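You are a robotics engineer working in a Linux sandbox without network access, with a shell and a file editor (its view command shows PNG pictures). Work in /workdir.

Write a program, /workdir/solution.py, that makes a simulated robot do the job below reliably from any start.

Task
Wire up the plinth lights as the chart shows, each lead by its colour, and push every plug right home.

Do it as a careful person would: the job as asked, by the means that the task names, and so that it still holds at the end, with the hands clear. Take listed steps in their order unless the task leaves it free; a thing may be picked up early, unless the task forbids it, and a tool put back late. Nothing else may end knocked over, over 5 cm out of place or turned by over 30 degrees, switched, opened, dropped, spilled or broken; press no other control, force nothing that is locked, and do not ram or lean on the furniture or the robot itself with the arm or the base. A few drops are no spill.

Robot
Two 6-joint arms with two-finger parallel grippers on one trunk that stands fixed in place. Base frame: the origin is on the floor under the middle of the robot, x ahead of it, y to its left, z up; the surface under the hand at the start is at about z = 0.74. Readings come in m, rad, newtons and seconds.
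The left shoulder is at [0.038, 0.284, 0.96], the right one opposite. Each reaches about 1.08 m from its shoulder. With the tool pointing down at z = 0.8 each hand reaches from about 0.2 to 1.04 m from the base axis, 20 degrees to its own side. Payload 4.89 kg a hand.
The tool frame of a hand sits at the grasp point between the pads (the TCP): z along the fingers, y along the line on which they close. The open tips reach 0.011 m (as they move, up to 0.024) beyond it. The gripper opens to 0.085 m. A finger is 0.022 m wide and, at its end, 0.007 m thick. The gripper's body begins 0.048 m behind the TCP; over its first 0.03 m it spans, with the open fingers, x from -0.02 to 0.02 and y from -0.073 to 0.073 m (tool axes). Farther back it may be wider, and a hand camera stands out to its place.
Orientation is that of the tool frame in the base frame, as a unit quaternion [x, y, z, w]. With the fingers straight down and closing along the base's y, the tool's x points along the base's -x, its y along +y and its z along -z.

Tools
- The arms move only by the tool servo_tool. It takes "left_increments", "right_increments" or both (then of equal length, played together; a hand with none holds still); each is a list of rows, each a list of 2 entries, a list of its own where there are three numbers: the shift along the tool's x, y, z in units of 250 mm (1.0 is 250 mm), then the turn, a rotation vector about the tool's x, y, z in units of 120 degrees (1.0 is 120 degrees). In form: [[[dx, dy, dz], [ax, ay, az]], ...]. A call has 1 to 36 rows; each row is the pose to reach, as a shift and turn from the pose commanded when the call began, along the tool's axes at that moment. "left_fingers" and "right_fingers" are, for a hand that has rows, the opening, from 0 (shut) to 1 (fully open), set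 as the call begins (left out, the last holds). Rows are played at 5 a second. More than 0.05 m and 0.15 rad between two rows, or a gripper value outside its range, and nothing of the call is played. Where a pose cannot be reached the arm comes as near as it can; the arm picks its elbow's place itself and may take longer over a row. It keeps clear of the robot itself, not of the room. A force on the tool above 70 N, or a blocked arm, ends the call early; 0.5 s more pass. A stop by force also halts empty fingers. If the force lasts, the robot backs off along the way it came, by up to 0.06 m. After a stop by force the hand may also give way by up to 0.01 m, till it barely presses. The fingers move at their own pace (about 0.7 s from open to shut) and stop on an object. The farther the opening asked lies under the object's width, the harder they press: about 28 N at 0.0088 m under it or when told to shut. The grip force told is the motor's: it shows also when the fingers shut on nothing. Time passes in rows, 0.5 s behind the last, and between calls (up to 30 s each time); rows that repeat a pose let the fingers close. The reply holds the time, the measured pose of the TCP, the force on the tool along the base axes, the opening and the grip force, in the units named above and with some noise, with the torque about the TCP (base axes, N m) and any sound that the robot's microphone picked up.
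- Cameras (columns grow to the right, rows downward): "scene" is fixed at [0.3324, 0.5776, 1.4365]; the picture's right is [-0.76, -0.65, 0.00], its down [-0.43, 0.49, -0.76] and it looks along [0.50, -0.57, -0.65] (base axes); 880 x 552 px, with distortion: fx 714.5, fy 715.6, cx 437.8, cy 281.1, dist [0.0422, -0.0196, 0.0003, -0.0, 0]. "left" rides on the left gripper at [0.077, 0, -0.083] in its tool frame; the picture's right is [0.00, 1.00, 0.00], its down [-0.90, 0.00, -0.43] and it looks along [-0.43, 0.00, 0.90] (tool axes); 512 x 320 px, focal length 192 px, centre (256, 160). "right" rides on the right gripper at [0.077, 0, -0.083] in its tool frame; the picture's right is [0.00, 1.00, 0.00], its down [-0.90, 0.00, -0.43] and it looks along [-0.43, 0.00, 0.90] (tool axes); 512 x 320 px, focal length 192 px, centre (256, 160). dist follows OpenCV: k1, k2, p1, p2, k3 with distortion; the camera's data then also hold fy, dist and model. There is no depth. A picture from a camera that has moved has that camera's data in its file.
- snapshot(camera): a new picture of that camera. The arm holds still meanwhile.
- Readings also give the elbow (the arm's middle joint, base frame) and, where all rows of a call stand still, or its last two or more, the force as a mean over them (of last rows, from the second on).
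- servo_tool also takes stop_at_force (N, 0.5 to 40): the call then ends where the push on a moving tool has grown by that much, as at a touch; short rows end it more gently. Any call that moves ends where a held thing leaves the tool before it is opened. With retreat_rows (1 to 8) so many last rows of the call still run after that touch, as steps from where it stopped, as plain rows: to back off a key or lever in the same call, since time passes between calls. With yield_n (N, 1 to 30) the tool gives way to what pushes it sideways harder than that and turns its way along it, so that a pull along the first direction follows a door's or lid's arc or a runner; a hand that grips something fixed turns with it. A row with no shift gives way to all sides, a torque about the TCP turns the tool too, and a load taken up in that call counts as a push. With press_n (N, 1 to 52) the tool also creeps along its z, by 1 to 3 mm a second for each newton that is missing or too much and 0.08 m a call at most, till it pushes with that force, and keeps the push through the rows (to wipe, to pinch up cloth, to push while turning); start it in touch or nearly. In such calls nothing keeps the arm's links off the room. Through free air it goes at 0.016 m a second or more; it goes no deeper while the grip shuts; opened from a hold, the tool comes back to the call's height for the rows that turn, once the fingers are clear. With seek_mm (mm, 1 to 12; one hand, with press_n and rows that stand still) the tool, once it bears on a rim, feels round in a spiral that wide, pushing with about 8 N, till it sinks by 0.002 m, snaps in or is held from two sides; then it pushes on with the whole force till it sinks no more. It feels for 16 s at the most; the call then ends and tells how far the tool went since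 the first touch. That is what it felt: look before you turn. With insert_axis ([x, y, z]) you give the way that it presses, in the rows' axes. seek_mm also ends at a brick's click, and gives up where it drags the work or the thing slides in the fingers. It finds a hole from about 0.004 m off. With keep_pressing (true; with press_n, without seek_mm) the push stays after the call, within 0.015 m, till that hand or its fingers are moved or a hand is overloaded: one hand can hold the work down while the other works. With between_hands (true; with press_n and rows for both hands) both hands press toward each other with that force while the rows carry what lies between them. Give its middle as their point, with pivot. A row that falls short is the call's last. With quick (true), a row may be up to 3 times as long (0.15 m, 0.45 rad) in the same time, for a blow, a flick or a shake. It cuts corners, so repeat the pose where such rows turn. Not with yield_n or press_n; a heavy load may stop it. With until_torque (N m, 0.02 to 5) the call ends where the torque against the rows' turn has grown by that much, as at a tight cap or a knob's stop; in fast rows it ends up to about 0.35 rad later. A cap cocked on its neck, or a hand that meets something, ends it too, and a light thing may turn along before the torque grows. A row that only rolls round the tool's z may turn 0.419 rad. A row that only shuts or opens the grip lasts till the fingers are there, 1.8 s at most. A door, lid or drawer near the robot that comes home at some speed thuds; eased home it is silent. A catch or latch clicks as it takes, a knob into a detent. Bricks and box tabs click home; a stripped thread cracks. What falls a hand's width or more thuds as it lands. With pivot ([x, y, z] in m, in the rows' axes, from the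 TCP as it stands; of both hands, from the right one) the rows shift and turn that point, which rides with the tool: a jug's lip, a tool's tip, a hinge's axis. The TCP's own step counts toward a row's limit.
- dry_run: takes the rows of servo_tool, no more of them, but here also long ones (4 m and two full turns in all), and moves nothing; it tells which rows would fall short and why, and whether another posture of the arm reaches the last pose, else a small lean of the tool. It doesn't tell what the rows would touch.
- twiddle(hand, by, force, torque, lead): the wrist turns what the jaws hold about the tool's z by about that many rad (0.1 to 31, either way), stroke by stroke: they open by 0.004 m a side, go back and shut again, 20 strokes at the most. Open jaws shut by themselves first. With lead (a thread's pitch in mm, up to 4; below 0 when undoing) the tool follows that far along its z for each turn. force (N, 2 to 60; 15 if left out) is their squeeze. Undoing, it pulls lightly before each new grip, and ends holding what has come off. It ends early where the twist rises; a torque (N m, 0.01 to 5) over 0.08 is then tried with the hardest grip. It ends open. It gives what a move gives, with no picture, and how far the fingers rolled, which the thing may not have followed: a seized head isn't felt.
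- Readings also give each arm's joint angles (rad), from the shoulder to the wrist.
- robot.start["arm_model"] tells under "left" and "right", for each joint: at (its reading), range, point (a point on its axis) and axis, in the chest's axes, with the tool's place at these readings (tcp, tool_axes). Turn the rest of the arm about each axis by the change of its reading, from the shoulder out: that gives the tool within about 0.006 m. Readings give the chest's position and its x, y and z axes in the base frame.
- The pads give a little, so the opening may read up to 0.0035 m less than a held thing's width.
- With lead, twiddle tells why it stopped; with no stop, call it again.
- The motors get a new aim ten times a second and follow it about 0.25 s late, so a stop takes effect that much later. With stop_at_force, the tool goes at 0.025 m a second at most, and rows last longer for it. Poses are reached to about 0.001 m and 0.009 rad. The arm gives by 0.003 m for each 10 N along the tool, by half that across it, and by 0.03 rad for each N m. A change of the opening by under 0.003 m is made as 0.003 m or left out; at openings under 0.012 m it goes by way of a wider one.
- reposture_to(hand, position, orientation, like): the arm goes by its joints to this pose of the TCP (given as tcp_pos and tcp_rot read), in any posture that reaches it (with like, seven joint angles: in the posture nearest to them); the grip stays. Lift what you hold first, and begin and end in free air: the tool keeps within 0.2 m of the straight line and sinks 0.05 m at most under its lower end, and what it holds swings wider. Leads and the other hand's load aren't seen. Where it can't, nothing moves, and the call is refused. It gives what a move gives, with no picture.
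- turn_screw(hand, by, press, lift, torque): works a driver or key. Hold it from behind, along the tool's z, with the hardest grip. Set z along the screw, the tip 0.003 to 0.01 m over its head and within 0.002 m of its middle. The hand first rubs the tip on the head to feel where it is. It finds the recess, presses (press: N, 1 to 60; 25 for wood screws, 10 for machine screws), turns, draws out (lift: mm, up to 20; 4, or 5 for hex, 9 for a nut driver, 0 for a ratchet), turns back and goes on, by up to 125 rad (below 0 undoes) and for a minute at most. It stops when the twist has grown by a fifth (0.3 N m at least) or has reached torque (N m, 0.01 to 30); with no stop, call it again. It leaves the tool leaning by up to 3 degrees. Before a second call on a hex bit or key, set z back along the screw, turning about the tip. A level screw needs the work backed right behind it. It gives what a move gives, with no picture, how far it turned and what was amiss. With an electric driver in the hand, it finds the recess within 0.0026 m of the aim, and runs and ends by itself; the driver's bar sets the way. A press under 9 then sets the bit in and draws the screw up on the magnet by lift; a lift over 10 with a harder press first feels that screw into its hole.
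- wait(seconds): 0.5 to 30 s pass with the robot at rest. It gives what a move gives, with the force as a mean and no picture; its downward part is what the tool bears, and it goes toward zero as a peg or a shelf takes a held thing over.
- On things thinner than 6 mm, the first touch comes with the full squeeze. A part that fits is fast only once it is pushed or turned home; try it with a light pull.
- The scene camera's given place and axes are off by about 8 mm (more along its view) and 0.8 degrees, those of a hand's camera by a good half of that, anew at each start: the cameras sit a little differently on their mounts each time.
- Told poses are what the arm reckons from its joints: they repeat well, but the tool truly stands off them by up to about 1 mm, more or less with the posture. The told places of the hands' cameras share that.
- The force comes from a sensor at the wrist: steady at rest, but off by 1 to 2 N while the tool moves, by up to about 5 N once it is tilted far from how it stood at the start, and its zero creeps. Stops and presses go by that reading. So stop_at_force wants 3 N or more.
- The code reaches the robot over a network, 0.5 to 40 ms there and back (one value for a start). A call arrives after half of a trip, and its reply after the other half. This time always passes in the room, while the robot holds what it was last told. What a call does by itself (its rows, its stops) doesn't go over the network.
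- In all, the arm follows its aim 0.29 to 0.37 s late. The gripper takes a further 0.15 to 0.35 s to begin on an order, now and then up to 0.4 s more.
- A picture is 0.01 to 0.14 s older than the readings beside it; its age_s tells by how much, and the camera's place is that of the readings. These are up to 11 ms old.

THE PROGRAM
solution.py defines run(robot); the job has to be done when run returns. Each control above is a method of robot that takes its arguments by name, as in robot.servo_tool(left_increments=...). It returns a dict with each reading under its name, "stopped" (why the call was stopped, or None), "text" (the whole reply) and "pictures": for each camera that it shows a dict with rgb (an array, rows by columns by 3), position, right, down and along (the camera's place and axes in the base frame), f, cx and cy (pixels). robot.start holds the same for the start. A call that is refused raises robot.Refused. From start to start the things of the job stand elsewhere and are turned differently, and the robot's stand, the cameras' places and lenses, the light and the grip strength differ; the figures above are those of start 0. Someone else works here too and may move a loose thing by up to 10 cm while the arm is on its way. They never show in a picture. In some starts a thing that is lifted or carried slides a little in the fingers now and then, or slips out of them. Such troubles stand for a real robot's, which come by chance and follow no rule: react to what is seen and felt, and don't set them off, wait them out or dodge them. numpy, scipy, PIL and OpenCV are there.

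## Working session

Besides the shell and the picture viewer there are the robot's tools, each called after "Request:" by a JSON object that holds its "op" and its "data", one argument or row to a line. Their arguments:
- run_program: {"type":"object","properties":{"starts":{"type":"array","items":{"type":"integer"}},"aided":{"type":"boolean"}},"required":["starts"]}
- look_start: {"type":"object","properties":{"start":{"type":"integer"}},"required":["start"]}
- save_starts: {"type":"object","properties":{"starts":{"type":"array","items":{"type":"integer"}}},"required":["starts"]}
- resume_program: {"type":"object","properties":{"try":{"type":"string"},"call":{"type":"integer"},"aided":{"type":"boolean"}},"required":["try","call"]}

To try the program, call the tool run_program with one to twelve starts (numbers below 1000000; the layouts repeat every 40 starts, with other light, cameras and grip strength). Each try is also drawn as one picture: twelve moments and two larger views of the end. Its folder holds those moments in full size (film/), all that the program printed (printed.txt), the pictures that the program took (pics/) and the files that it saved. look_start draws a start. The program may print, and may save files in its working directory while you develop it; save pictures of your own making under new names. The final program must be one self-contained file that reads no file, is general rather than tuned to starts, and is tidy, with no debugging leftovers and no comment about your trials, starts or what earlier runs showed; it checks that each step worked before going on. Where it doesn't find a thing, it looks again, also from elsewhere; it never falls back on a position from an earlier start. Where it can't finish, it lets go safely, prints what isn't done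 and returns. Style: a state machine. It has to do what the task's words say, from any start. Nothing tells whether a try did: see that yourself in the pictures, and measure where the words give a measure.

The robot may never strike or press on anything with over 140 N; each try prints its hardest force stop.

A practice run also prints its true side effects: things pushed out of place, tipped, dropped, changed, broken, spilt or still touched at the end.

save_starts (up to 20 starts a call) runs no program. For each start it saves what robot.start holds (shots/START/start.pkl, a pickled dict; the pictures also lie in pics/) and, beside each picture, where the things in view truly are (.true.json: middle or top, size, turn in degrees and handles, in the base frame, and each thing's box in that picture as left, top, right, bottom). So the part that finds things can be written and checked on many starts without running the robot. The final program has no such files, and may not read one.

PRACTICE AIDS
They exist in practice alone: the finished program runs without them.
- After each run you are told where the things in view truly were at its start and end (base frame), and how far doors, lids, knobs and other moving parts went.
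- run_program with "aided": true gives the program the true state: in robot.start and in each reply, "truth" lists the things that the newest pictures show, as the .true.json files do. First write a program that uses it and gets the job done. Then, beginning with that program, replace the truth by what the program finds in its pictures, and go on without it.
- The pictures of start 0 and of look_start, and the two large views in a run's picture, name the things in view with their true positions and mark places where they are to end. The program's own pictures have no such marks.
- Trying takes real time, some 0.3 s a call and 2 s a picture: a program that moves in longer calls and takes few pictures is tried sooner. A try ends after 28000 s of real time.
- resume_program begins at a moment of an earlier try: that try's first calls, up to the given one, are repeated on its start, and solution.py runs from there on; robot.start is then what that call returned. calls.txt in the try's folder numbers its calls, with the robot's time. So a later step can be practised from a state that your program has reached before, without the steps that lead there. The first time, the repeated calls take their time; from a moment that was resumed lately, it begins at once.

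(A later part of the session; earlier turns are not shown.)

Request:
{"op": "run_program", "data": {
  "starts": [104,105,106,107,108,109,111,112,113,114,115,116],
  "aided": false
}}

```text
start 104: the program ran to its end; ended at 968 s after 481 calls; force stops 0; side effects: none; picture: runs/025_start104/film.png
truly, at the start (base frame, m): black lead middle [0.641, 0.17, 0.743]; black plug middle [0.752, 0.19, 0.746], turned -98.0 degrees; black plug middle [0.742, 0.119, 0.746], turned -98.0 degrees; white lead middle [0.655, 0.295, 0.743]; white plug middle [0.753, 0.321, 0.746], turned -96.0 degrees; white plug middle [0.745, 0.249, 0.746], turned -96.0 degrees; yellow lead middle [0.712, -0.17, 0.743]; yellow plug middle [0.788, -0.103, 0.746], turned -70.0 degrees; yellow plug middle [0.813, -0.171, 0.746], turned -70.0 degrees; red lead middle [0.698, 0.046, 0.743]; red plug middle [0.808, 0.073, 0.746], turned -95.0 degrees; red plug middle [0.802, 0.001, 0.746], turned -95.0 degrees; blue lead middle [0.668, -0.434, 0.743]; blue plug middle [0.739, -0.364, 0.746], turned -67.0 degrees; blue plug middle [0.768, -0.431, 0.746], turned -67.0 degrees; green lead middle [0.636, -0.165, 0.744]
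truly, at the end (base frame, m): black lead middle [0.745, 0.22, 0.757]; black plug middle [0.842, 0.124, 0.774], turned -90.0 degrees; white lead middle [0.751, 0.195, 0.76]; white plug middle [0.844, 0.233, 0.774], turned -90.0 degrees; white plug middle [0.844, 0.162, 0.774], turned -90.0 degrees; yellow lead middle [0.751, 0.013, 0.758]; yellow plug middle [0.844, 0.048, 0.774], turned -90.0 degrees; yellow plug middle [0.844, -0.021, 0.774], turned -90.0 degrees; red lead middle [0.744, -0.003, 0.756]; red plug middle [0.842, 0.086, 0.774], turned -90.0 degrees; red plug middle [0.842, -0.094, 0.774], turned -90.0 degrees; blue lead middle [0.751, -0.18, 0.758]; blue plug middle [0.842, -0.146, 0.774], turned -90.0 degrees; blue plug middle [0.842, -0.216, 0.774], turned -90.0 degrees; green lead middle [0.751, -0.303, 0.758]; green plug middle [0.842, -0.268, 0.774], turned -90.0 degrees

start 105: the program ran to its end; ended at 871 s after 460 calls; force stops 0; side effects: none; picture: runs/025_start105/film.png
truly, at the start (base frame, m): black lead middle [0.665, 0.11, 0.743]; black plug middle [0.762, 0.168, 0.746], turned -78.0 degrees; black plug middle [0.778, 0.097, 0.746], turned -78.0 degrees; white lead middle [0.709, 0.254, 0.743]; white plug middle [0.802, 0.294, 0.746], turned -87.0 degrees; white plug middle [0.806, 0.222, 0.746], turned -87.0 degrees; yellow lead middle [0.596, -0.069, 0.745]; yellow plug middle [0.693, -0.036, 0.746], turned -88.0 degrees; yellow plug middle [0.689, -0.101, 0.746], turned -90.0 degrees; red lead middle [0.656, -0.053, 0.743]; red plug middle [0.74, 0.026, 0.746], turned -65.0 degrees; red plug middle [0.766, -0.041, 0.746], turned -64.0 degrees; blue lead middle [0.705, -0.424, 0.743]; blue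 plug middle [0.792, -0.376, 0.746], turned -82.0 degrees; blue plug middle [0.802, -0.448, 0.746], turned -82.0 degrees; green lead middle [0.685, -0.261, 0.743]
truly, at the end (base frame, m): black lead middle [0.748, 0.158, 0.758]; black plug middle [0.842, 0.265, 0.774], turned -90.0 degrees; black plug middle [0.842, 0.074, 0.774], turned -90.0 degrees; white lead middle [0.752, 0.152, 0.759]; white plug middle [0.844, 0.183, 0.774], turned -90.0 degrees; white plug middle [0.844, 0.112, 0.774], turned -90.0 degrees; yellow lead middle [0.752, -0.049, 0.76]; yellow plug middle [0.844, -0.002, 0.774], turned -90.0 degrees; yellow plug middle [0.844, -0.071, 0.774], turned -90.0 degrees; red lead middle [0.744, -0.047, 0.757]; red plug middle [0.842, 0.036, 0.774], turned -90.0 degrees; red plug middle [0.842, -0.144, 0.774], turned -90.0 degrees; blue lead middle [0.757, -0.255, 0.761]; blue plug middle [0.842, -0.196, 0.774], turned -90.0 degrees; blue plug middle [0.842, -0.266, 0.774], turned -90.0 degrees; green lead middle [0.753, -0.344, 0.758]

start 106: the program ran to its end; ended at 850 s after 437 calls; force stops 0; side effects: none; picture: runs/025_start106/film.png
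truly, at the start (base frame, m): black lead middle [0.642, 0.226, 0.743]; black plug middle [0.729, 0.297, 0.746], turned -70.0 degrees; black plug middle [0.755, 0.23, 0.746], turned -70.0 degrees; white lead middle [0.644, 0.392, 0.743]; white plug middle [0.734, 0.439, 0.746], turned -83.0 degrees; white plug middle [0.742, 0.368, 0.746], turned -83.0 degrees; yellow lead middle [0.649, 0.03, 0.743]; yellow plug middle [0.746, 0.061, 0.746], turned -93.0 degrees; yellow plug middle [0.742, -0.011, 0.746], turned -93.0 degrees; red lead middle [0.65, 0.13, 0.743]; red plug middle [0.758, 0.165, 0.746], turned -91.0 degrees; red plug middle [0.757, 0.093, 0.746], turned -91.0 degrees; blue lead middle [0.605, -0.315, 0.743]; blue plug middle [0.673, -0.242, 0.746], turned -64.0 degrees; blue plug middle [0.705, -0.307, 0.746], turned -64.0 degrees; green lead middle [0.649, -0.099, 0.743]
truly, at the end (base frame, m): black lead middle [0.745, 0.32, 0.757]; black plug middle [0.842, 0.415, 0.774], turned -89.0 degrees; black plug middle [0.842, 0.224, 0.774], turned -90.0 degrees; white lead middle [0.751, 0.295, 0.76]; white plug middle [0.844, 0.333, 0.774], turned -90.0 degrees; white plug middle [0.844, 0.262, 0.774], turned -90.0 degrees; yellow lead middle [0.751, 0.117, 0.76]; yellow plug middle [0.844, 0.148, 0.774], turned -90.0 degrees; yellow plug middle [0.844, 0.079, 0.774], turned -90.0 degrees; red lead middle [0.744, 0.095, 0.757]; red plug middle [0.842, 0.186, 0.774], turned -90.0 degrees; red plug middle [0.842, 0.006, 0.774], turned -90.0 degrees; blue lead middle [0.751, -0.081, 0.758]; blue plug middle [0.842, -0.046, 0.774], turned -90.0 degrees; blue plug middle [0.842, -0.116, 0.774], turned -90.0 degrees; green lead middle [0.752, -0.202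, 0.758]

start 107: the program ran to its end; ended at 848 s after 439 calls; force stops 0; side effects: none; picture: runs/025_start107/film.png
truly, at the start (base frame, m): black lead middle [0.694, 0.137, 0.743]; black plug middle [0.807, 0.138, 0.746], turned -108.0 degrees; black plug middle [0.784, 0.07, 0.746], turned -108.0 degrees; white lead middle [0.653, 0.293, 0.743]; white plug middle [0.752, 0.271, 0.746], turned -123.0 degrees; white plug middle [0.713, 0.211, 0.746], turned -123.0 degrees; yellow lead middle [0.709, -0.157, 0.743]; yellow plug middle [0.806, -0.124, 0.746], turned -92.0 degrees; yellow plug middle [0.802, -0.196, 0.746], turned -92.0 degrees; red lead middle [0.693, -0.073, 0.743]; red plug middle [0.78, -0.001, 0.746], turned -69.0 degrees; red plug middle [0.806, -0.069, 0.746], turned -69.0 degrees; blue lead middle [0.703, -0.503, 0.743]; blue plug middle [0.762, -0.424, 0.746], turned -58.0 degrees; blue plug middle [0.801, -0.485, 0.746], turned -58.0 degrees; green lead middle [0.617, -0.233, 0.743]
truly, at the end (base frame, m): black lead middle [0.745, 0.169, 0.757]; black plug middle [0.842, 0.265, 0.774], turned -90.0 degrees; black plug middle [0.842, 0.074, 0.774], turned -90.0 degrees; white lead middle [0.751, 0.145, 0.76]; white plug middle [0.844, 0.183, 0.774], turned -90.0 degrees; white plug middle [0.844, 0.112, 0.774], turned -90.0 degrees; yellow lead middle [0.751, -0.037, 0.758]; yellow plug middle [0.844, -0.002, 0.774], turned -90.0 degrees; yellow plug middle [0.844, -0.071, 0.774], turned -90.0 degrees; red lead middle [0.744, -0.053, 0.757]; red plug middle [0.842, 0.036, 0.774], turned -90.0 degrees; red plug middle [0.842, -0.144, 0.774], turned -90.0 degrees; blue lead middle [0.751, -0.231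, 0.758]; blue plug middle [0.842, -0.196, 0.774], turned -90.0 degrees; blue plug middle [0.842, -0.266, 0.774], turned -90.0 degrees; green lead middle [0.751, -0.347, 0.759]

start 108: the program ran to its end; ended at 915 s after 479 calls; force stops 0; side effects: none; picture: runs/025_start108/film.png
truly, at the start (base frame, m): black lead middle [0.671, 0.103, 0.743]; black plug middle [0.777, 0.144, 0.746], turned -87.0 degrees; black plug middle [0.78, 0.072, 0.746], turned -87.0 degrees; white lead middle [0.681, 0.24, 0.743]; white plug middle [0.766, 0.295, 0.746], turned -78.0 degrees; white plug middle [0.781, 0.225, 0.746], turned -78.0 degrees; yellow lead middle [0.692, -0.119, 0.744]; yellow plug middle [0.793, -0.128, 0.746], turned -115.0 degrees; yellow plug middle [0.762, -0.193, 0.746], turned -115.0 degrees; red lead middle [0.689, -0.038, 0.744]; red plug middle [0.791, 0.015, 0.746], turned -80.0 degrees; red plug middle [0.798, -0.051, 0.746], turned -83.0 degrees; blue lead middle [0.67, -0.429, 0.743]; blue plug middle [0.747, -0.365, 0.746], turned -71.0 degrees; blue plug middle [0.77, -0.433, 0.746], turned -71.0 degrees; green lead middle [0.64, -0.257, 0.743]
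truly, at the end (base frame, m): black lead middle [0.745, 0.17, 0.757]; black plug middle [0.842, 0.265, 0.774], turned -90.0 degrees; black plug middle [0.842, 0.074, 0.774], turned -90.0 degrees; white lead middle [0.751, 0.145, 0.76]; white plug middle [0.844, 0.183, 0.774], turned -90.0 degrees; white plug middle [0.844, 0.112, 0.774], turned -90.0 degrees; yellow lead middle [0.751, -0.033, 0.759]; yellow plug middle [0.844, -0.002, 0.774], turned -90.0 degrees; yellow plug middle [0.844, -0.071, 0.774], turned -90.0 degrees; red lead middle [0.744, -0.055, 0.757]; red plug middle [0.842, 0.036, 0.774], turned -90.0 degrees; red plug middle [0.842, -0.144, 0.774], turned -91.0 degrees; blue lead middle [0.757, -0.256, 0.762]; blue plug middle [0.842, -0.196, 0.774], turned -89.0 degrees; blue plug middle [0.842, -0.266, 0.774], turned -90.0 degrees; green lead middle [0.752, -0.345, 0.759]

start 109: the program ran to its end; ended at 890 s after 469 calls; force stops 0; side effects: none; picture: runs/025_start109/film.png
truly, at the start (base frame, m): black lead middle [0.706, 0.24, 0.744]; black plug middle [0.812, 0.281, 0.746], turned -91.0 degrees; black plug middle [0.81, 0.209, 0.746], turned -91.0 degrees; white lead middle [0.647, 0.287, 0.743]; white plug middle [0.743, 0.322, 0.746], turned -91.0 degrees; white plug middle [0.742, 0.25, 0.746], turned -91.0 degrees; yellow lead middle [0.711, -0.039, 0.743]; yellow plug middle [0.796, 0.017, 0.746], turned -78.0 degrees; yellow plug middle [0.811, -0.054, 0.746], turned -77.0 degrees; red lead middle [0.62, 0.171, 0.743]; red plug middle [0.727, 0.207, 0.746], turned -90.0 degrees; red plug middle [0.727, 0.135, 0.746], turned -90.0 degrees; blue lead middle [0.721, -0.346, 0.743]; blue plug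 middle [0.788, -0.272, 0.746], turned -63.0 degrees; blue plug middle [0.821, -0.337, 0.746], turned -63.0 degrees; green lead middle [0.631, -0.087, 0.744]
truly, at the end (base frame, m): black lead middle [0.746, 0.314, 0.757]; black plug middle [0.842, 0.415, 0.774], turned -90.0 degrees; black plug middle [0.842, 0.224, 0.774], turned -90.0 degrees; white lead middle [0.752, 0.3, 0.758]; white plug middle [0.844, 0.333, 0.774], turned -90.0 degrees; white plug middle [0.844, 0.262, 0.774], turned -90.0 degrees; yellow lead middle [0.753, 0.098, 0.76]; yellow plug middle [0.844, 0.148, 0.774], turned -89.0 degrees; yellow plug middle [0.844, 0.079, 0.774], turned -90.0 degrees; red lead middle [0.744, 0.102, 0.757]; red plug middle [0.842, 0.186, 0.774], turned -90.0 degrees; red plug middle [0.842, 0.006, 0.774], turned -90.0 degrees; blue lead middle [0.751, -0.083, 0.758]; blue plug middle [0.842, -0.046, 0.774], turned -90.0 degrees; blue plug middle [0.842, -0.116, 0.774], turned -90.0 degrees; green lead middle [0.752, -0.202, 0.758]

start 111: the program ran to its end; ended at 877 s after 441 calls; force stops 0; side effects: none; picture: runs/025_start111/film.png
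truly, at the start (base frame, m): black lead middle [0.699, 0.083, 0.745]; black plug middle [0.794, 0.138, 0.746], turned -76.0 degrees; black plug middle [0.811, 0.068, 0.746], turned -76.0 degrees; white lead middle [0.614, 0.131, 0.743]; white plug middle [0.696, 0.19, 0.746], turned -75.0 degrees; white plug middle [0.715, 0.121, 0.746], turned -75.0 degrees; yellow lead middle [0.697, -0.132, 0.743]; yellow plug middle [0.799, -0.131, 0.746], turned -110.0 degrees; yellow plug middle [0.774, -0.198, 0.746], turned -110.0 degrees; red lead middle [0.693, 0.009, 0.743]; red plug middle [0.806, 0.018, 0.746], turned -104.0 degrees; red plug middle [0.788, -0.052, 0.746], turned -104.0 degrees; blue lead middle [0.643, -0.476, 0.743]; blue plug middle [0.71, -0.402, 0.746], turned -63.0 degrees; blue plug middle [0.742, -0.466, 0.746], turned -63.0 degrees; green lead middle [0.652, -0.27, 0.743]
truly, at the end (base frame, m): black lead middle [0.746, 0.173, 0.757]; black plug middle [0.842, 0.265, 0.774], turned -90.0 degrees; black plug middle [0.842, 0.074, 0.774], turned -90.0 degrees; white lead middle [0.751, 0.152, 0.758]; white plug middle [0.844, 0.183, 0.774], turned -90.0 degrees; white plug middle [0.844, 0.112, 0.774], turned -90.0 degrees; yellow lead middle [0.752, -0.049, 0.76]; yellow plug middle [0.844, -0.002, 0.774], turned -90.0 degrees; yellow plug middle [0.844, -0.071, 0.774], turned -90.0 degrees; red lead middle [0.744, -0.046, 0.757]; red plug middle [0.842, 0.036, 0.774], turned -90.0 degrees; red plug middle [0.842, -0.144, 0.774], turned -90.0 degrees; blue lead middle [0.751, -0.231, 0.758]; blue plug middle [0.842, -0.196, 0.774], turned -90.0 degrees; blue plug middle [0.842, -0.266, 0.774], turned -90.0 degrees; green lead middle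 [0.751, -0.353, 0.758]

start 112: the program ran to its end; ended at 855 s after 435 calls; force stops 0; side effects: none; picture: runs/025_start112/film.png
truly, at the start (base frame, m): black lead middle [0.654, 0.131, 0.743]; black plug middle [0.747, 0.195, 0.746], turned -74.0 degrees; black plug middle [0.767, 0.126, 0.746], turned -74.0 degrees; white lead middle [0.683, 0.318, 0.743]; white plug middle [0.773, 0.365, 0.746], turned -83.0 degrees; white plug middle [0.782, 0.293, 0.746], turned -83.0 degrees; yellow lead middle [0.571, 0.006, 0.741]; yellow plug middle [0.664, 0.046, 0.746], turned -88.0 degrees; yellow plug middle [0.666, -0.026, 0.746], turned -88.0 degrees; red lead middle [0.705, 0.018, 0.743]; red plug middle [0.81, 0.044, 0.746], turned -88.0 degrees; red plug middle [0.813, -0.028, 0.746], turned -88.0 degrees; blue lead middle [0.656, -0.347, 0.743]; blue plug middle [0.746, -0.303, 0.746], turned -85.0 degrees; blue plug middle [0.752, -0.375, 0.746], turned -85.0 degrees; green lead middle [0.71, -0.263, 0.743]
truly, at the end (base frame, m): black lead middle [0.746, 0.213, 0.758]; black plug middle [0.842, 0.315, 0.774], turned -90.0 degrees; black plug middle [0.842, 0.124, 0.774], turned -90.0 degrees; white lead middle [0.754, 0.213, 0.761]; white plug middle [0.844, 0.233, 0.774], turned -90.0 degrees; white plug middle [0.844, 0.162, 0.774], turned -90.0 degrees; yellow lead middle [0.751, 0.014, 0.758]; yellow plug middle [0.844, 0.048, 0.774], turned -90.0 degrees; yellow plug middle [0.844, -0.021, 0.774], turned -90.0 degrees; red lead middle [0.744, 0.002, 0.756]; red plug middle [0.842, 0.086, 0.774], turned -90.0 degrees; red plug middle [0.842, -0.094, 0.774], turned -91.0 degrees; blue lead middle [0.763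, -0.215, 0.761]; blue plug middle [0.842, -0.146, 0.774], turned -89.0 degrees; blue plug middle [0.842, -0.216, 0.774], turned -90.0 degrees; green lead middle [0.767, -0.265, 0.761]

start 113: the program ran to its end; ended at 956 s after 478 calls; force stops 0; side effects: none; picture: runs/025_start113/film.png
truly, at the start (base frame, m): black lead middle [0.641, 0.17, 0.743]; black plug middle [0.754, 0.156, 0.746], turned -116.0 degrees; black plug middle [0.722, 0.091, 0.747], turned -116.0 degrees; white lead middle [0.596, 0.239, 0.744]; white plug middle [0.688, 0.281, 0.746], turned -86.0 degrees; white plug middle [0.693, 0.209, 0.746], turned -86.0 degrees; yellow lead middle [0.67, -0.072, 0.743]; yellow plug middle [0.755, -0.039, 0.746], turned -78.0 degrees; yellow plug middle [0.771, -0.109, 0.746], turned -78.0 degrees; red lead middle [0.684, 0.075, 0.743]; red plug middle [0.791, 0.113, 0.746], turned -89.0 degrees; red plug middle [0.792, 0.041, 0.746], turned -89.0 degrees; blue lead middle [0.636, -0.264, 0.743]; blue plug middle [0.735, -0.249, 0.746], turned -102.0 degrees; blue plug middle [0.719, -0.319, 0.746], turned -102.0 degrees; green lead middle [0.605, -0.128, 0.743]
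truly, at the end (base frame, m): black lead middle [0.745, 0.269, 0.757]; black plug middle [0.842, 0.365, 0.774], turned -89.0 degrees; black plug middle [0.842, 0.174, 0.774], turned -90.0 degrees; white lead middle [0.752, 0.247, 0.758]; white plug middle [0.844, 0.283, 0.774], turned -90.0 degrees; white plug middle [0.844, 0.212, 0.774], turned -90.0 degrees; yellow lead middle [0.755, 0.085, 0.761]; yellow plug middle [0.844, 0.098, 0.774], turned -90.0 degrees; yellow plug middle [0.844, 0.029, 0.774], turned -90.0 degrees; red lead middle [0.744, 0.047, 0.756]; red plug middle [0.842, 0.136, 0.774], turned -90.0 degrees; red plug middle [0.842, -0.044, 0.774], turned -90.0 degrees; blue lead middle [0.751, -0.131, 0.758]; blue plug middle [0.842, -0.096, 0.774], turned -90.0 degrees; blue plug middle [0.842, -0.166, 0.774], turned -90.0 degrees; green lead middle [0.753, -0.263, 0.758]

start 114: the program ran to its end; ended at 916 s after 480 calls; force stops 0; side effects: none; picture: runs/025_start114/film.png
truly, at the start (base frame, m): black lead middle [0.688, 0.132, 0.743]; black plug middle [0.799, 0.153, 0.746], turned -98.0 degrees; black plug middle [0.79, 0.082, 0.746], turned -98.0 degrees; white lead middle [0.652, 0.268, 0.743]; white plug middle [0.748, 0.302, 0.746], turned -91.0 degrees; white plug middle [0.746, 0.23, 0.746], turned -91.0 degrees; yellow lead middle [0.622, -0.058, 0.744]; yellow plug middle [0.718, -0.025, 0.747], turned -95.0 degrees; yellow plug middle [0.716, -0.099, 0.746], turned -92.0 degrees; red lead middle [0.699, -0.003, 0.743]; red plug middle [0.809, 0.022, 0.746], turned -96.0 degrees; red plug middle [0.801, -0.05, 0.746], turned -95.0 degrees; blue lead middle [0.687, -0.46, 0.743]; blue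 plug middle [0.763, -0.395, 0.746], turned -71.0 degrees; blue plug middle [0.787, -0.463, 0.746], turned -71.0 degrees; green lead middle [0.583, -0.279, 0.742]
truly, at the end (base frame, m): black lead middle [0.745, 0.17, 0.757]; black plug middle [0.842, 0.265, 0.774], turned -90.0 degrees; black plug middle [0.842, 0.074, 0.774], turned -90.0 degrees; white lead middle [0.751, 0.145, 0.76]; white plug middle [0.844, 0.183, 0.774], turned -90.0 degrees; white plug middle [0.844, 0.112, 0.774], turned -90.0 degrees; yellow lead middle [0.752, -0.049, 0.76]; yellow plug middle [0.844, -0.002, 0.774], turned -90.0 degrees; yellow plug middle [0.844, -0.071, 0.774], turned -90.0 degrees; red lead middle [0.744, -0.047, 0.757]; red plug middle [0.842, 0.036, 0.774], turned -90.0 degrees; red plug middle [0.842, -0.144, 0.774], turned -90.0 degrees; blue lead middle [0.751, -0.231, 0.757]; blue plug middle [0.842, -0.196, 0.773], turned -90.0 degrees; blue plug middle [0.842, -0.266, 0.774], turned -90.0 degrees; green lead middle [0.752, -0.353, 0.758]

start 115: the program ran to its end; ended at 817 s after 424 calls; force stops 0; side effects: none; picture: runs/025_start115/film.png
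truly, at the start (base frame, m): black lead middle [0.678, 0.136, 0.743]; black plug middle [0.796, 0.155, 0.746], turned -89.0 degrees; black plug middle [0.772, 0.088, 0.746], turned -97.0 degrees; white lead middle [0.695, 0.31, 0.743]; white plug middle [0.797, 0.31, 0.746], turned -111.0 degrees; white plug middle [0.771, 0.243, 0.746], turned -110.0 degrees; yellow lead middle [0.687, -0.144, 0.743]; yellow plug middle [0.788, -0.148, 0.746], turned -113.0 degrees; yellow plug middle [0.76, -0.215, 0.746], turned -113.0 degrees; red lead middle [0.678, 0.033, 0.743]; red plug middle [0.791, 0.026, 0.746], turned -107.0 degrees; red plug middle [0.765, -0.039, 0.746], turned -112.0 degrees; blue lead middle [0.634, -0.476, 0.743]; blue plug middle [0.683, -0.389, 0.746], turned -51.0 degrees; blue plug middle [0.729, -0.445, 0.746], turned -51.0 degrees; green lead middle [0.694, -0.311, 0.743]
truly, at the end (base frame, m): black lead middle [0.745, 0.17, 0.757]; black plug middle [0.842, 0.265, 0.774], turned -90.0 degrees; black plug middle [0.842, 0.074, 0.774], turned -91.0 degrees; white lead middle [0.751, 0.145, 0.76]; white plug middle [0.844, 0.183, 0.774], turned -90.0 degrees; white plug middle [0.844, 0.112, 0.774], turned -90.0 degrees; yellow lead middle [0.752, -0.048, 0.76]; yellow plug middle [0.844, -0.002, 0.774], turned -90.0 degrees; yellow plug middle [0.844, -0.071, 0.774], turned -90.0 degrees; red lead middle [0.744, -0.046, 0.757]; red plug middle [0.842, 0.036, 0.774], turned -90.0 degrees; red plug middle [0.842, -0.144, 0.774], turned -90.0 degrees; blue lead middle [0.751, -0.231, 0.758]; blue plug middle [0.842, -0.196, 0.774], turned -90.0 degrees; blue plug middle [0.842, -0.266, 0.774], turned -90.0 degrees; green lead middle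 [0.751, -0.353, 0.758]

start 116: the program ran to its end; ended at 911 s after 458 calls; force stops 0; side effects: none; picture: runs/025_start116/film.png
truly, at the start (base frame, m): black lead middle [0.705, 0.198, 0.743]; black plug middle [0.818, 0.189, 0.746], turned -113.0 degrees; black plug middle [0.789, 0.123, 0.746], turned -113.0 degrees; white lead middle [0.689, 0.223, 0.744]; white plug middle [0.751, 0.301, 0.746], turned -61.0 degrees; white plug middle [0.791, 0.24, 0.746], turned -62.0 degrees; yellow lead middle [0.707, -0.052, 0.743]; yellow plug middle [0.808, -0.049, 0.746], turned -109.0 degrees; yellow plug middle [0.784, -0.117, 0.746], turned -109.0 degrees; red lead middle [0.631, 0.055, 0.743]; red plug middle [0.742, 0.079, 0.746], turned -97.0 degrees; red plug middle [0.734, 0.007, 0.746], turned -97.0 degrees; blue lead middle [0.613, -0.352, 0.743]; blue plug middle [0.699, -0.303, 0.746], turned -81.0 degrees; blue plug middle [0.71, -0.374, 0.746], turned -81.0 degrees; green lead middle [0.61, -0.189, 0.743]
truly, at the end (base frame, m): black lead middle [0.745, 0.219, 0.757]; black plug middle [0.842, 0.315, 0.774], turned -89.0 degrees; black plug middle [0.842, 0.124, 0.774], turned -90.0 degrees; white lead middle [0.761, 0.192, 0.761]; white plug middle [0.844, 0.233, 0.774], turned 90.0 degrees; white plug middle [0.844, 0.162, 0.774], turned 90.0 degrees; yellow lead middle [0.751, 0.017, 0.76]; yellow plug middle [0.844, 0.048, 0.774], turned -90.0 degrees; yellow plug middle [0.844, -0.021, 0.774], turned -90.0 degrees; red lead middle [0.744, -0.005, 0.757]; red plug middle [0.842, 0.086, 0.774], turned -90.0 degrees; red plug middle [0.842, -0.094, 0.774], turned -91.0 degrees; blue lead middle [0.751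, -0.181, 0.758]; blue plug middle [0.842, -0.146, 0.774], turned -90.0 degrees; blue plug middle [0.842, -0.216, 0.774], turned -90.0 degrees; green lead middle [0.754, -0.317, 0.758]
```

```bash
cd /workdir && md5sum solution.py && for d in runs/025_*; do echo "$d: $(wc -c < $d/printed.txt) bytes printed: $(head -c 200 $d/printed.txt)"; done; ls runs/025_start116 runs/025_start116/film; ls runs/025_start116/pics | tail -14
```

```text
0c091b84e4397764ed94b5503c1d8f9a  solution.py
runs/025_start104: 0 bytes printed: 
runs/025_start105: 0 bytes printed: 
runs/025_start106: 0 bytes printed: 
runs/025_start107: 0 bytes printed: 
runs/025_start108: 0 bytes printed: 
runs/025_start109: 0 bytes printed: 
runs/025_start111: 0 bytes printed: 
runs/025_start112: 0 bytes printed: 
runs/025_start113: 0 bytes printed: 
runs/025_start114: 0 bytes printed: 
runs/025_start115: 0 bytes printed: 
runs/025_start116: 0 bytes printed: 
runs/025_start116:
calls.txt
film
film.png
pics
printed.txt
solution.py

runs/025_start116/film:
00_0s.png
01_40s.png
02_70s.png
03_112s.png
04_143s.png
05_212s.png
06_273s.png
07_384s.png
08_477s.png
09_663s.png
10_779s.png
11_911s.png
490_right.json
490_right.png
500_left.json
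500_left.png
501_right.json
501_right.png
503_left.json
503_left.png
504_right.json
504_right.png
506_left.json
506_left.png
507_right.json
507_right.png
```

View /workdir/runs/025_start116/film.png

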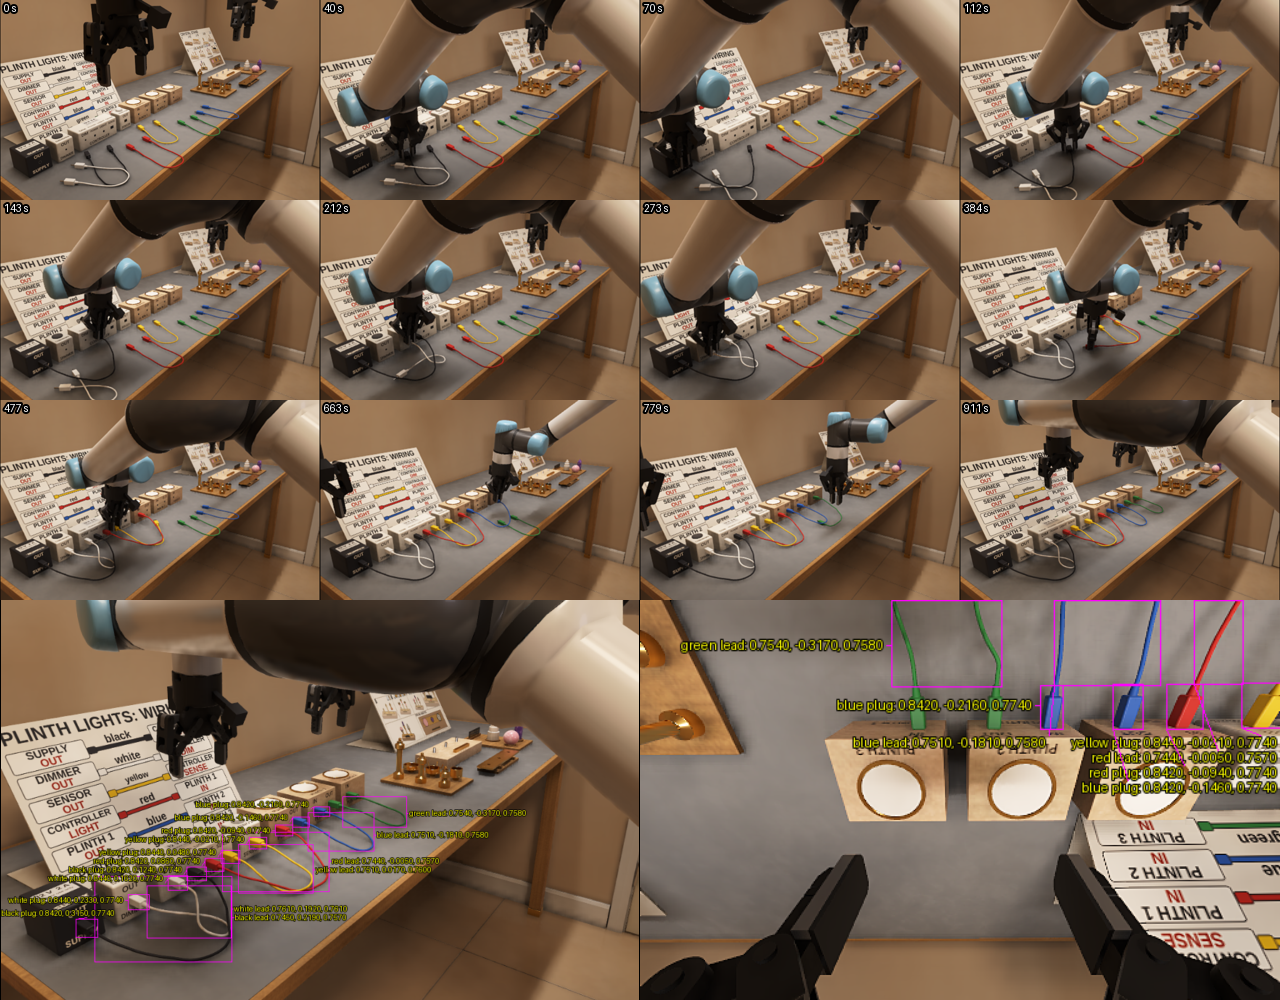

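```bash
cd /workdir && cat > endgreen.py <<'EOF'
import sys,glob,os,json
import numpy as np, cv2
from PIL import Image
pat=sys.argv[1]
tiles=[]
for d in sorted(glob.glob('runs/'+pat)):
    f=sorted(glob.glob(d+'/pics/*_right.png'),key=lambda p:int(os.path.basename(p).split('_')[0]))[-1]
    im=np.array(Image.open(f).convert('RGB'))
    crop=im[40:160,110:410]
    crop=cv2.resize(crop,None,fx=1.75,fy=1.75,interpolation=cv2.INTER_CUBIC)
    cv2.putText(crop,d.split('_')[-1],(4,18),cv2.FONT_HERSHEY_SIMPLEX,0.6,(255,255,0),2)
    tiles.append(crop)
while len(tiles)%3: tiles.append(np.zeros_like(tiles[0]))
Image.fromarray(np.vstack([np.hstack(tiles[i:i+3]) for i in range(0,len(tiles),3)])).save('v/endgreen.png')
EOF
python3 endgreen.py '025*'; tail -12 runs/025_start104/calls.txt | cut -c1-150
```

```text
470 951.8 s servo_tool
471 955.1 s servo_tool
472 955.2 s snapshot
473 955.2 s snapshot
474 957.2 s servo_tool
475 957.2 s snapshot
476 957.3 s snapshot
477 959.2 s servo_tool
478 959.3 s snapshot
479 959.3 s snapshot
480 963.9 s servo_tool
481 967.8 s servo_tool
```

View /workdir/v/endgreen.png

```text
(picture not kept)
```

View /workdir/runs/025_start104/film.png

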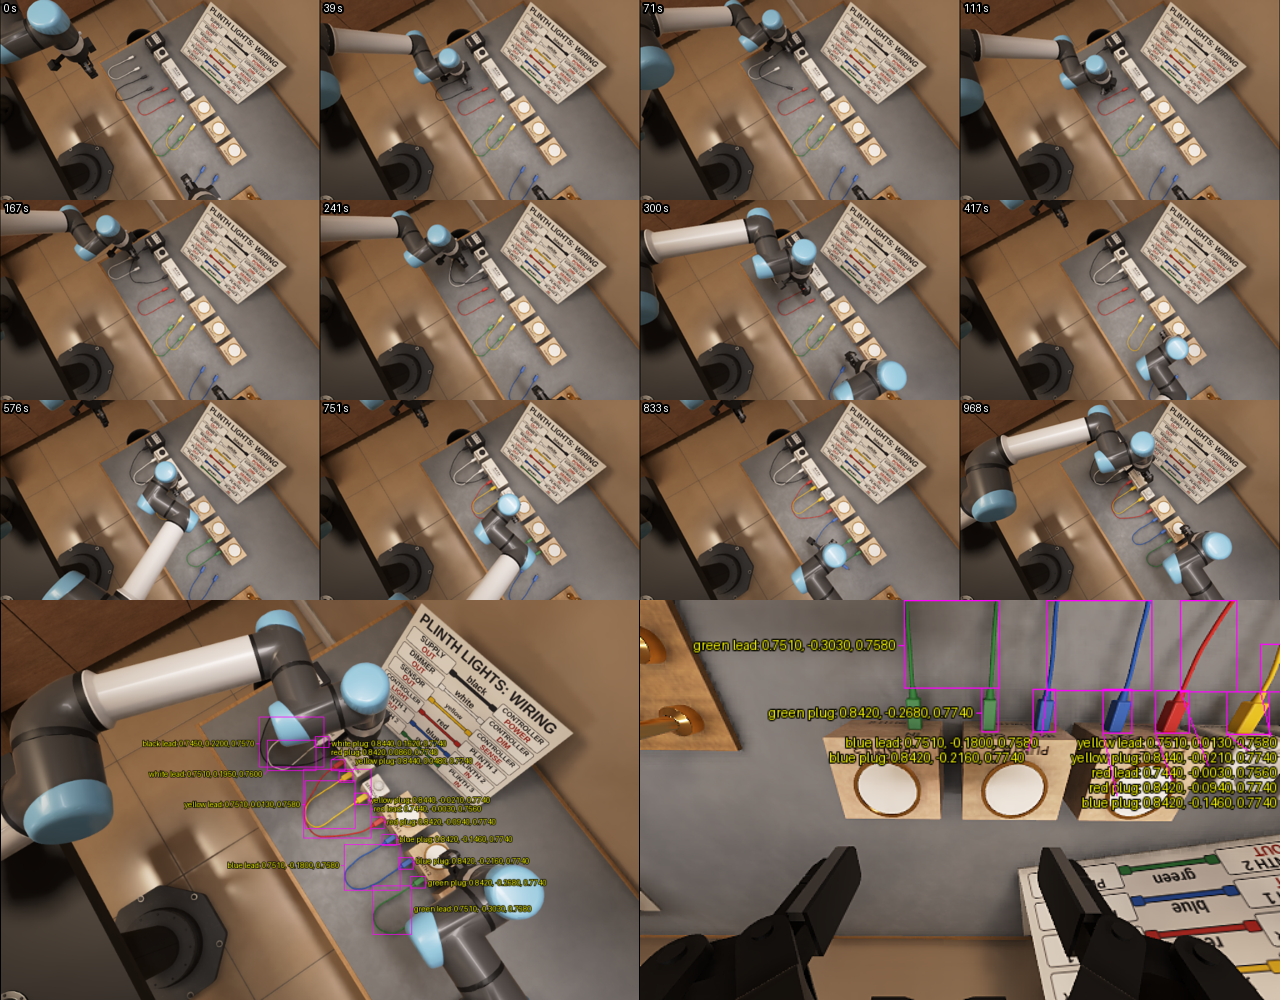

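```bash
cd /workdir && python3 - <<'EOF'
import glob,os
import numpy as np, cv2
from PIL import Image
tiles=[]
for s in (104,107,114):
    d=f'runs/025_start{s}'
    f=sorted(glob.glob(d+'/pics/*_left.png'),key=lambda p:int(os.path.basename(p).split('_')[0]))[-3]
    print(f)
    im=np.array(Image.open(f).convert('RGB')).astype(np.float32)
    crop=(255*(im[30:160,110:410]/255)**0.6).astype(np.uint8)
    crop=cv2.resize(crop,None,fx=3,fy=3,interpolation=cv2.INTER_CUBIC)
    cv2.putText(crop,str(s),(4,22),cv2.FONT_HERSHEY_SIMPLEX,0.8,(255,255,0),2)
    tiles.append(crop)
Image.fromarray(np.vstack(tiles)).save('v/endblack.png')
EOF
md5sum solution.py runs/025_start104/solution.py
```

```text
runs/025_start104/pics/525_left.png
runs/025_start107/pics/479_left.png
runs/025_start114/pics/522_left.png
0c091b84e4397764ed94b5503c1d8f9a  solution.py
0c091b84e4397764ed94b5503c1d8f9a  runs/025_start104/solution.py
```

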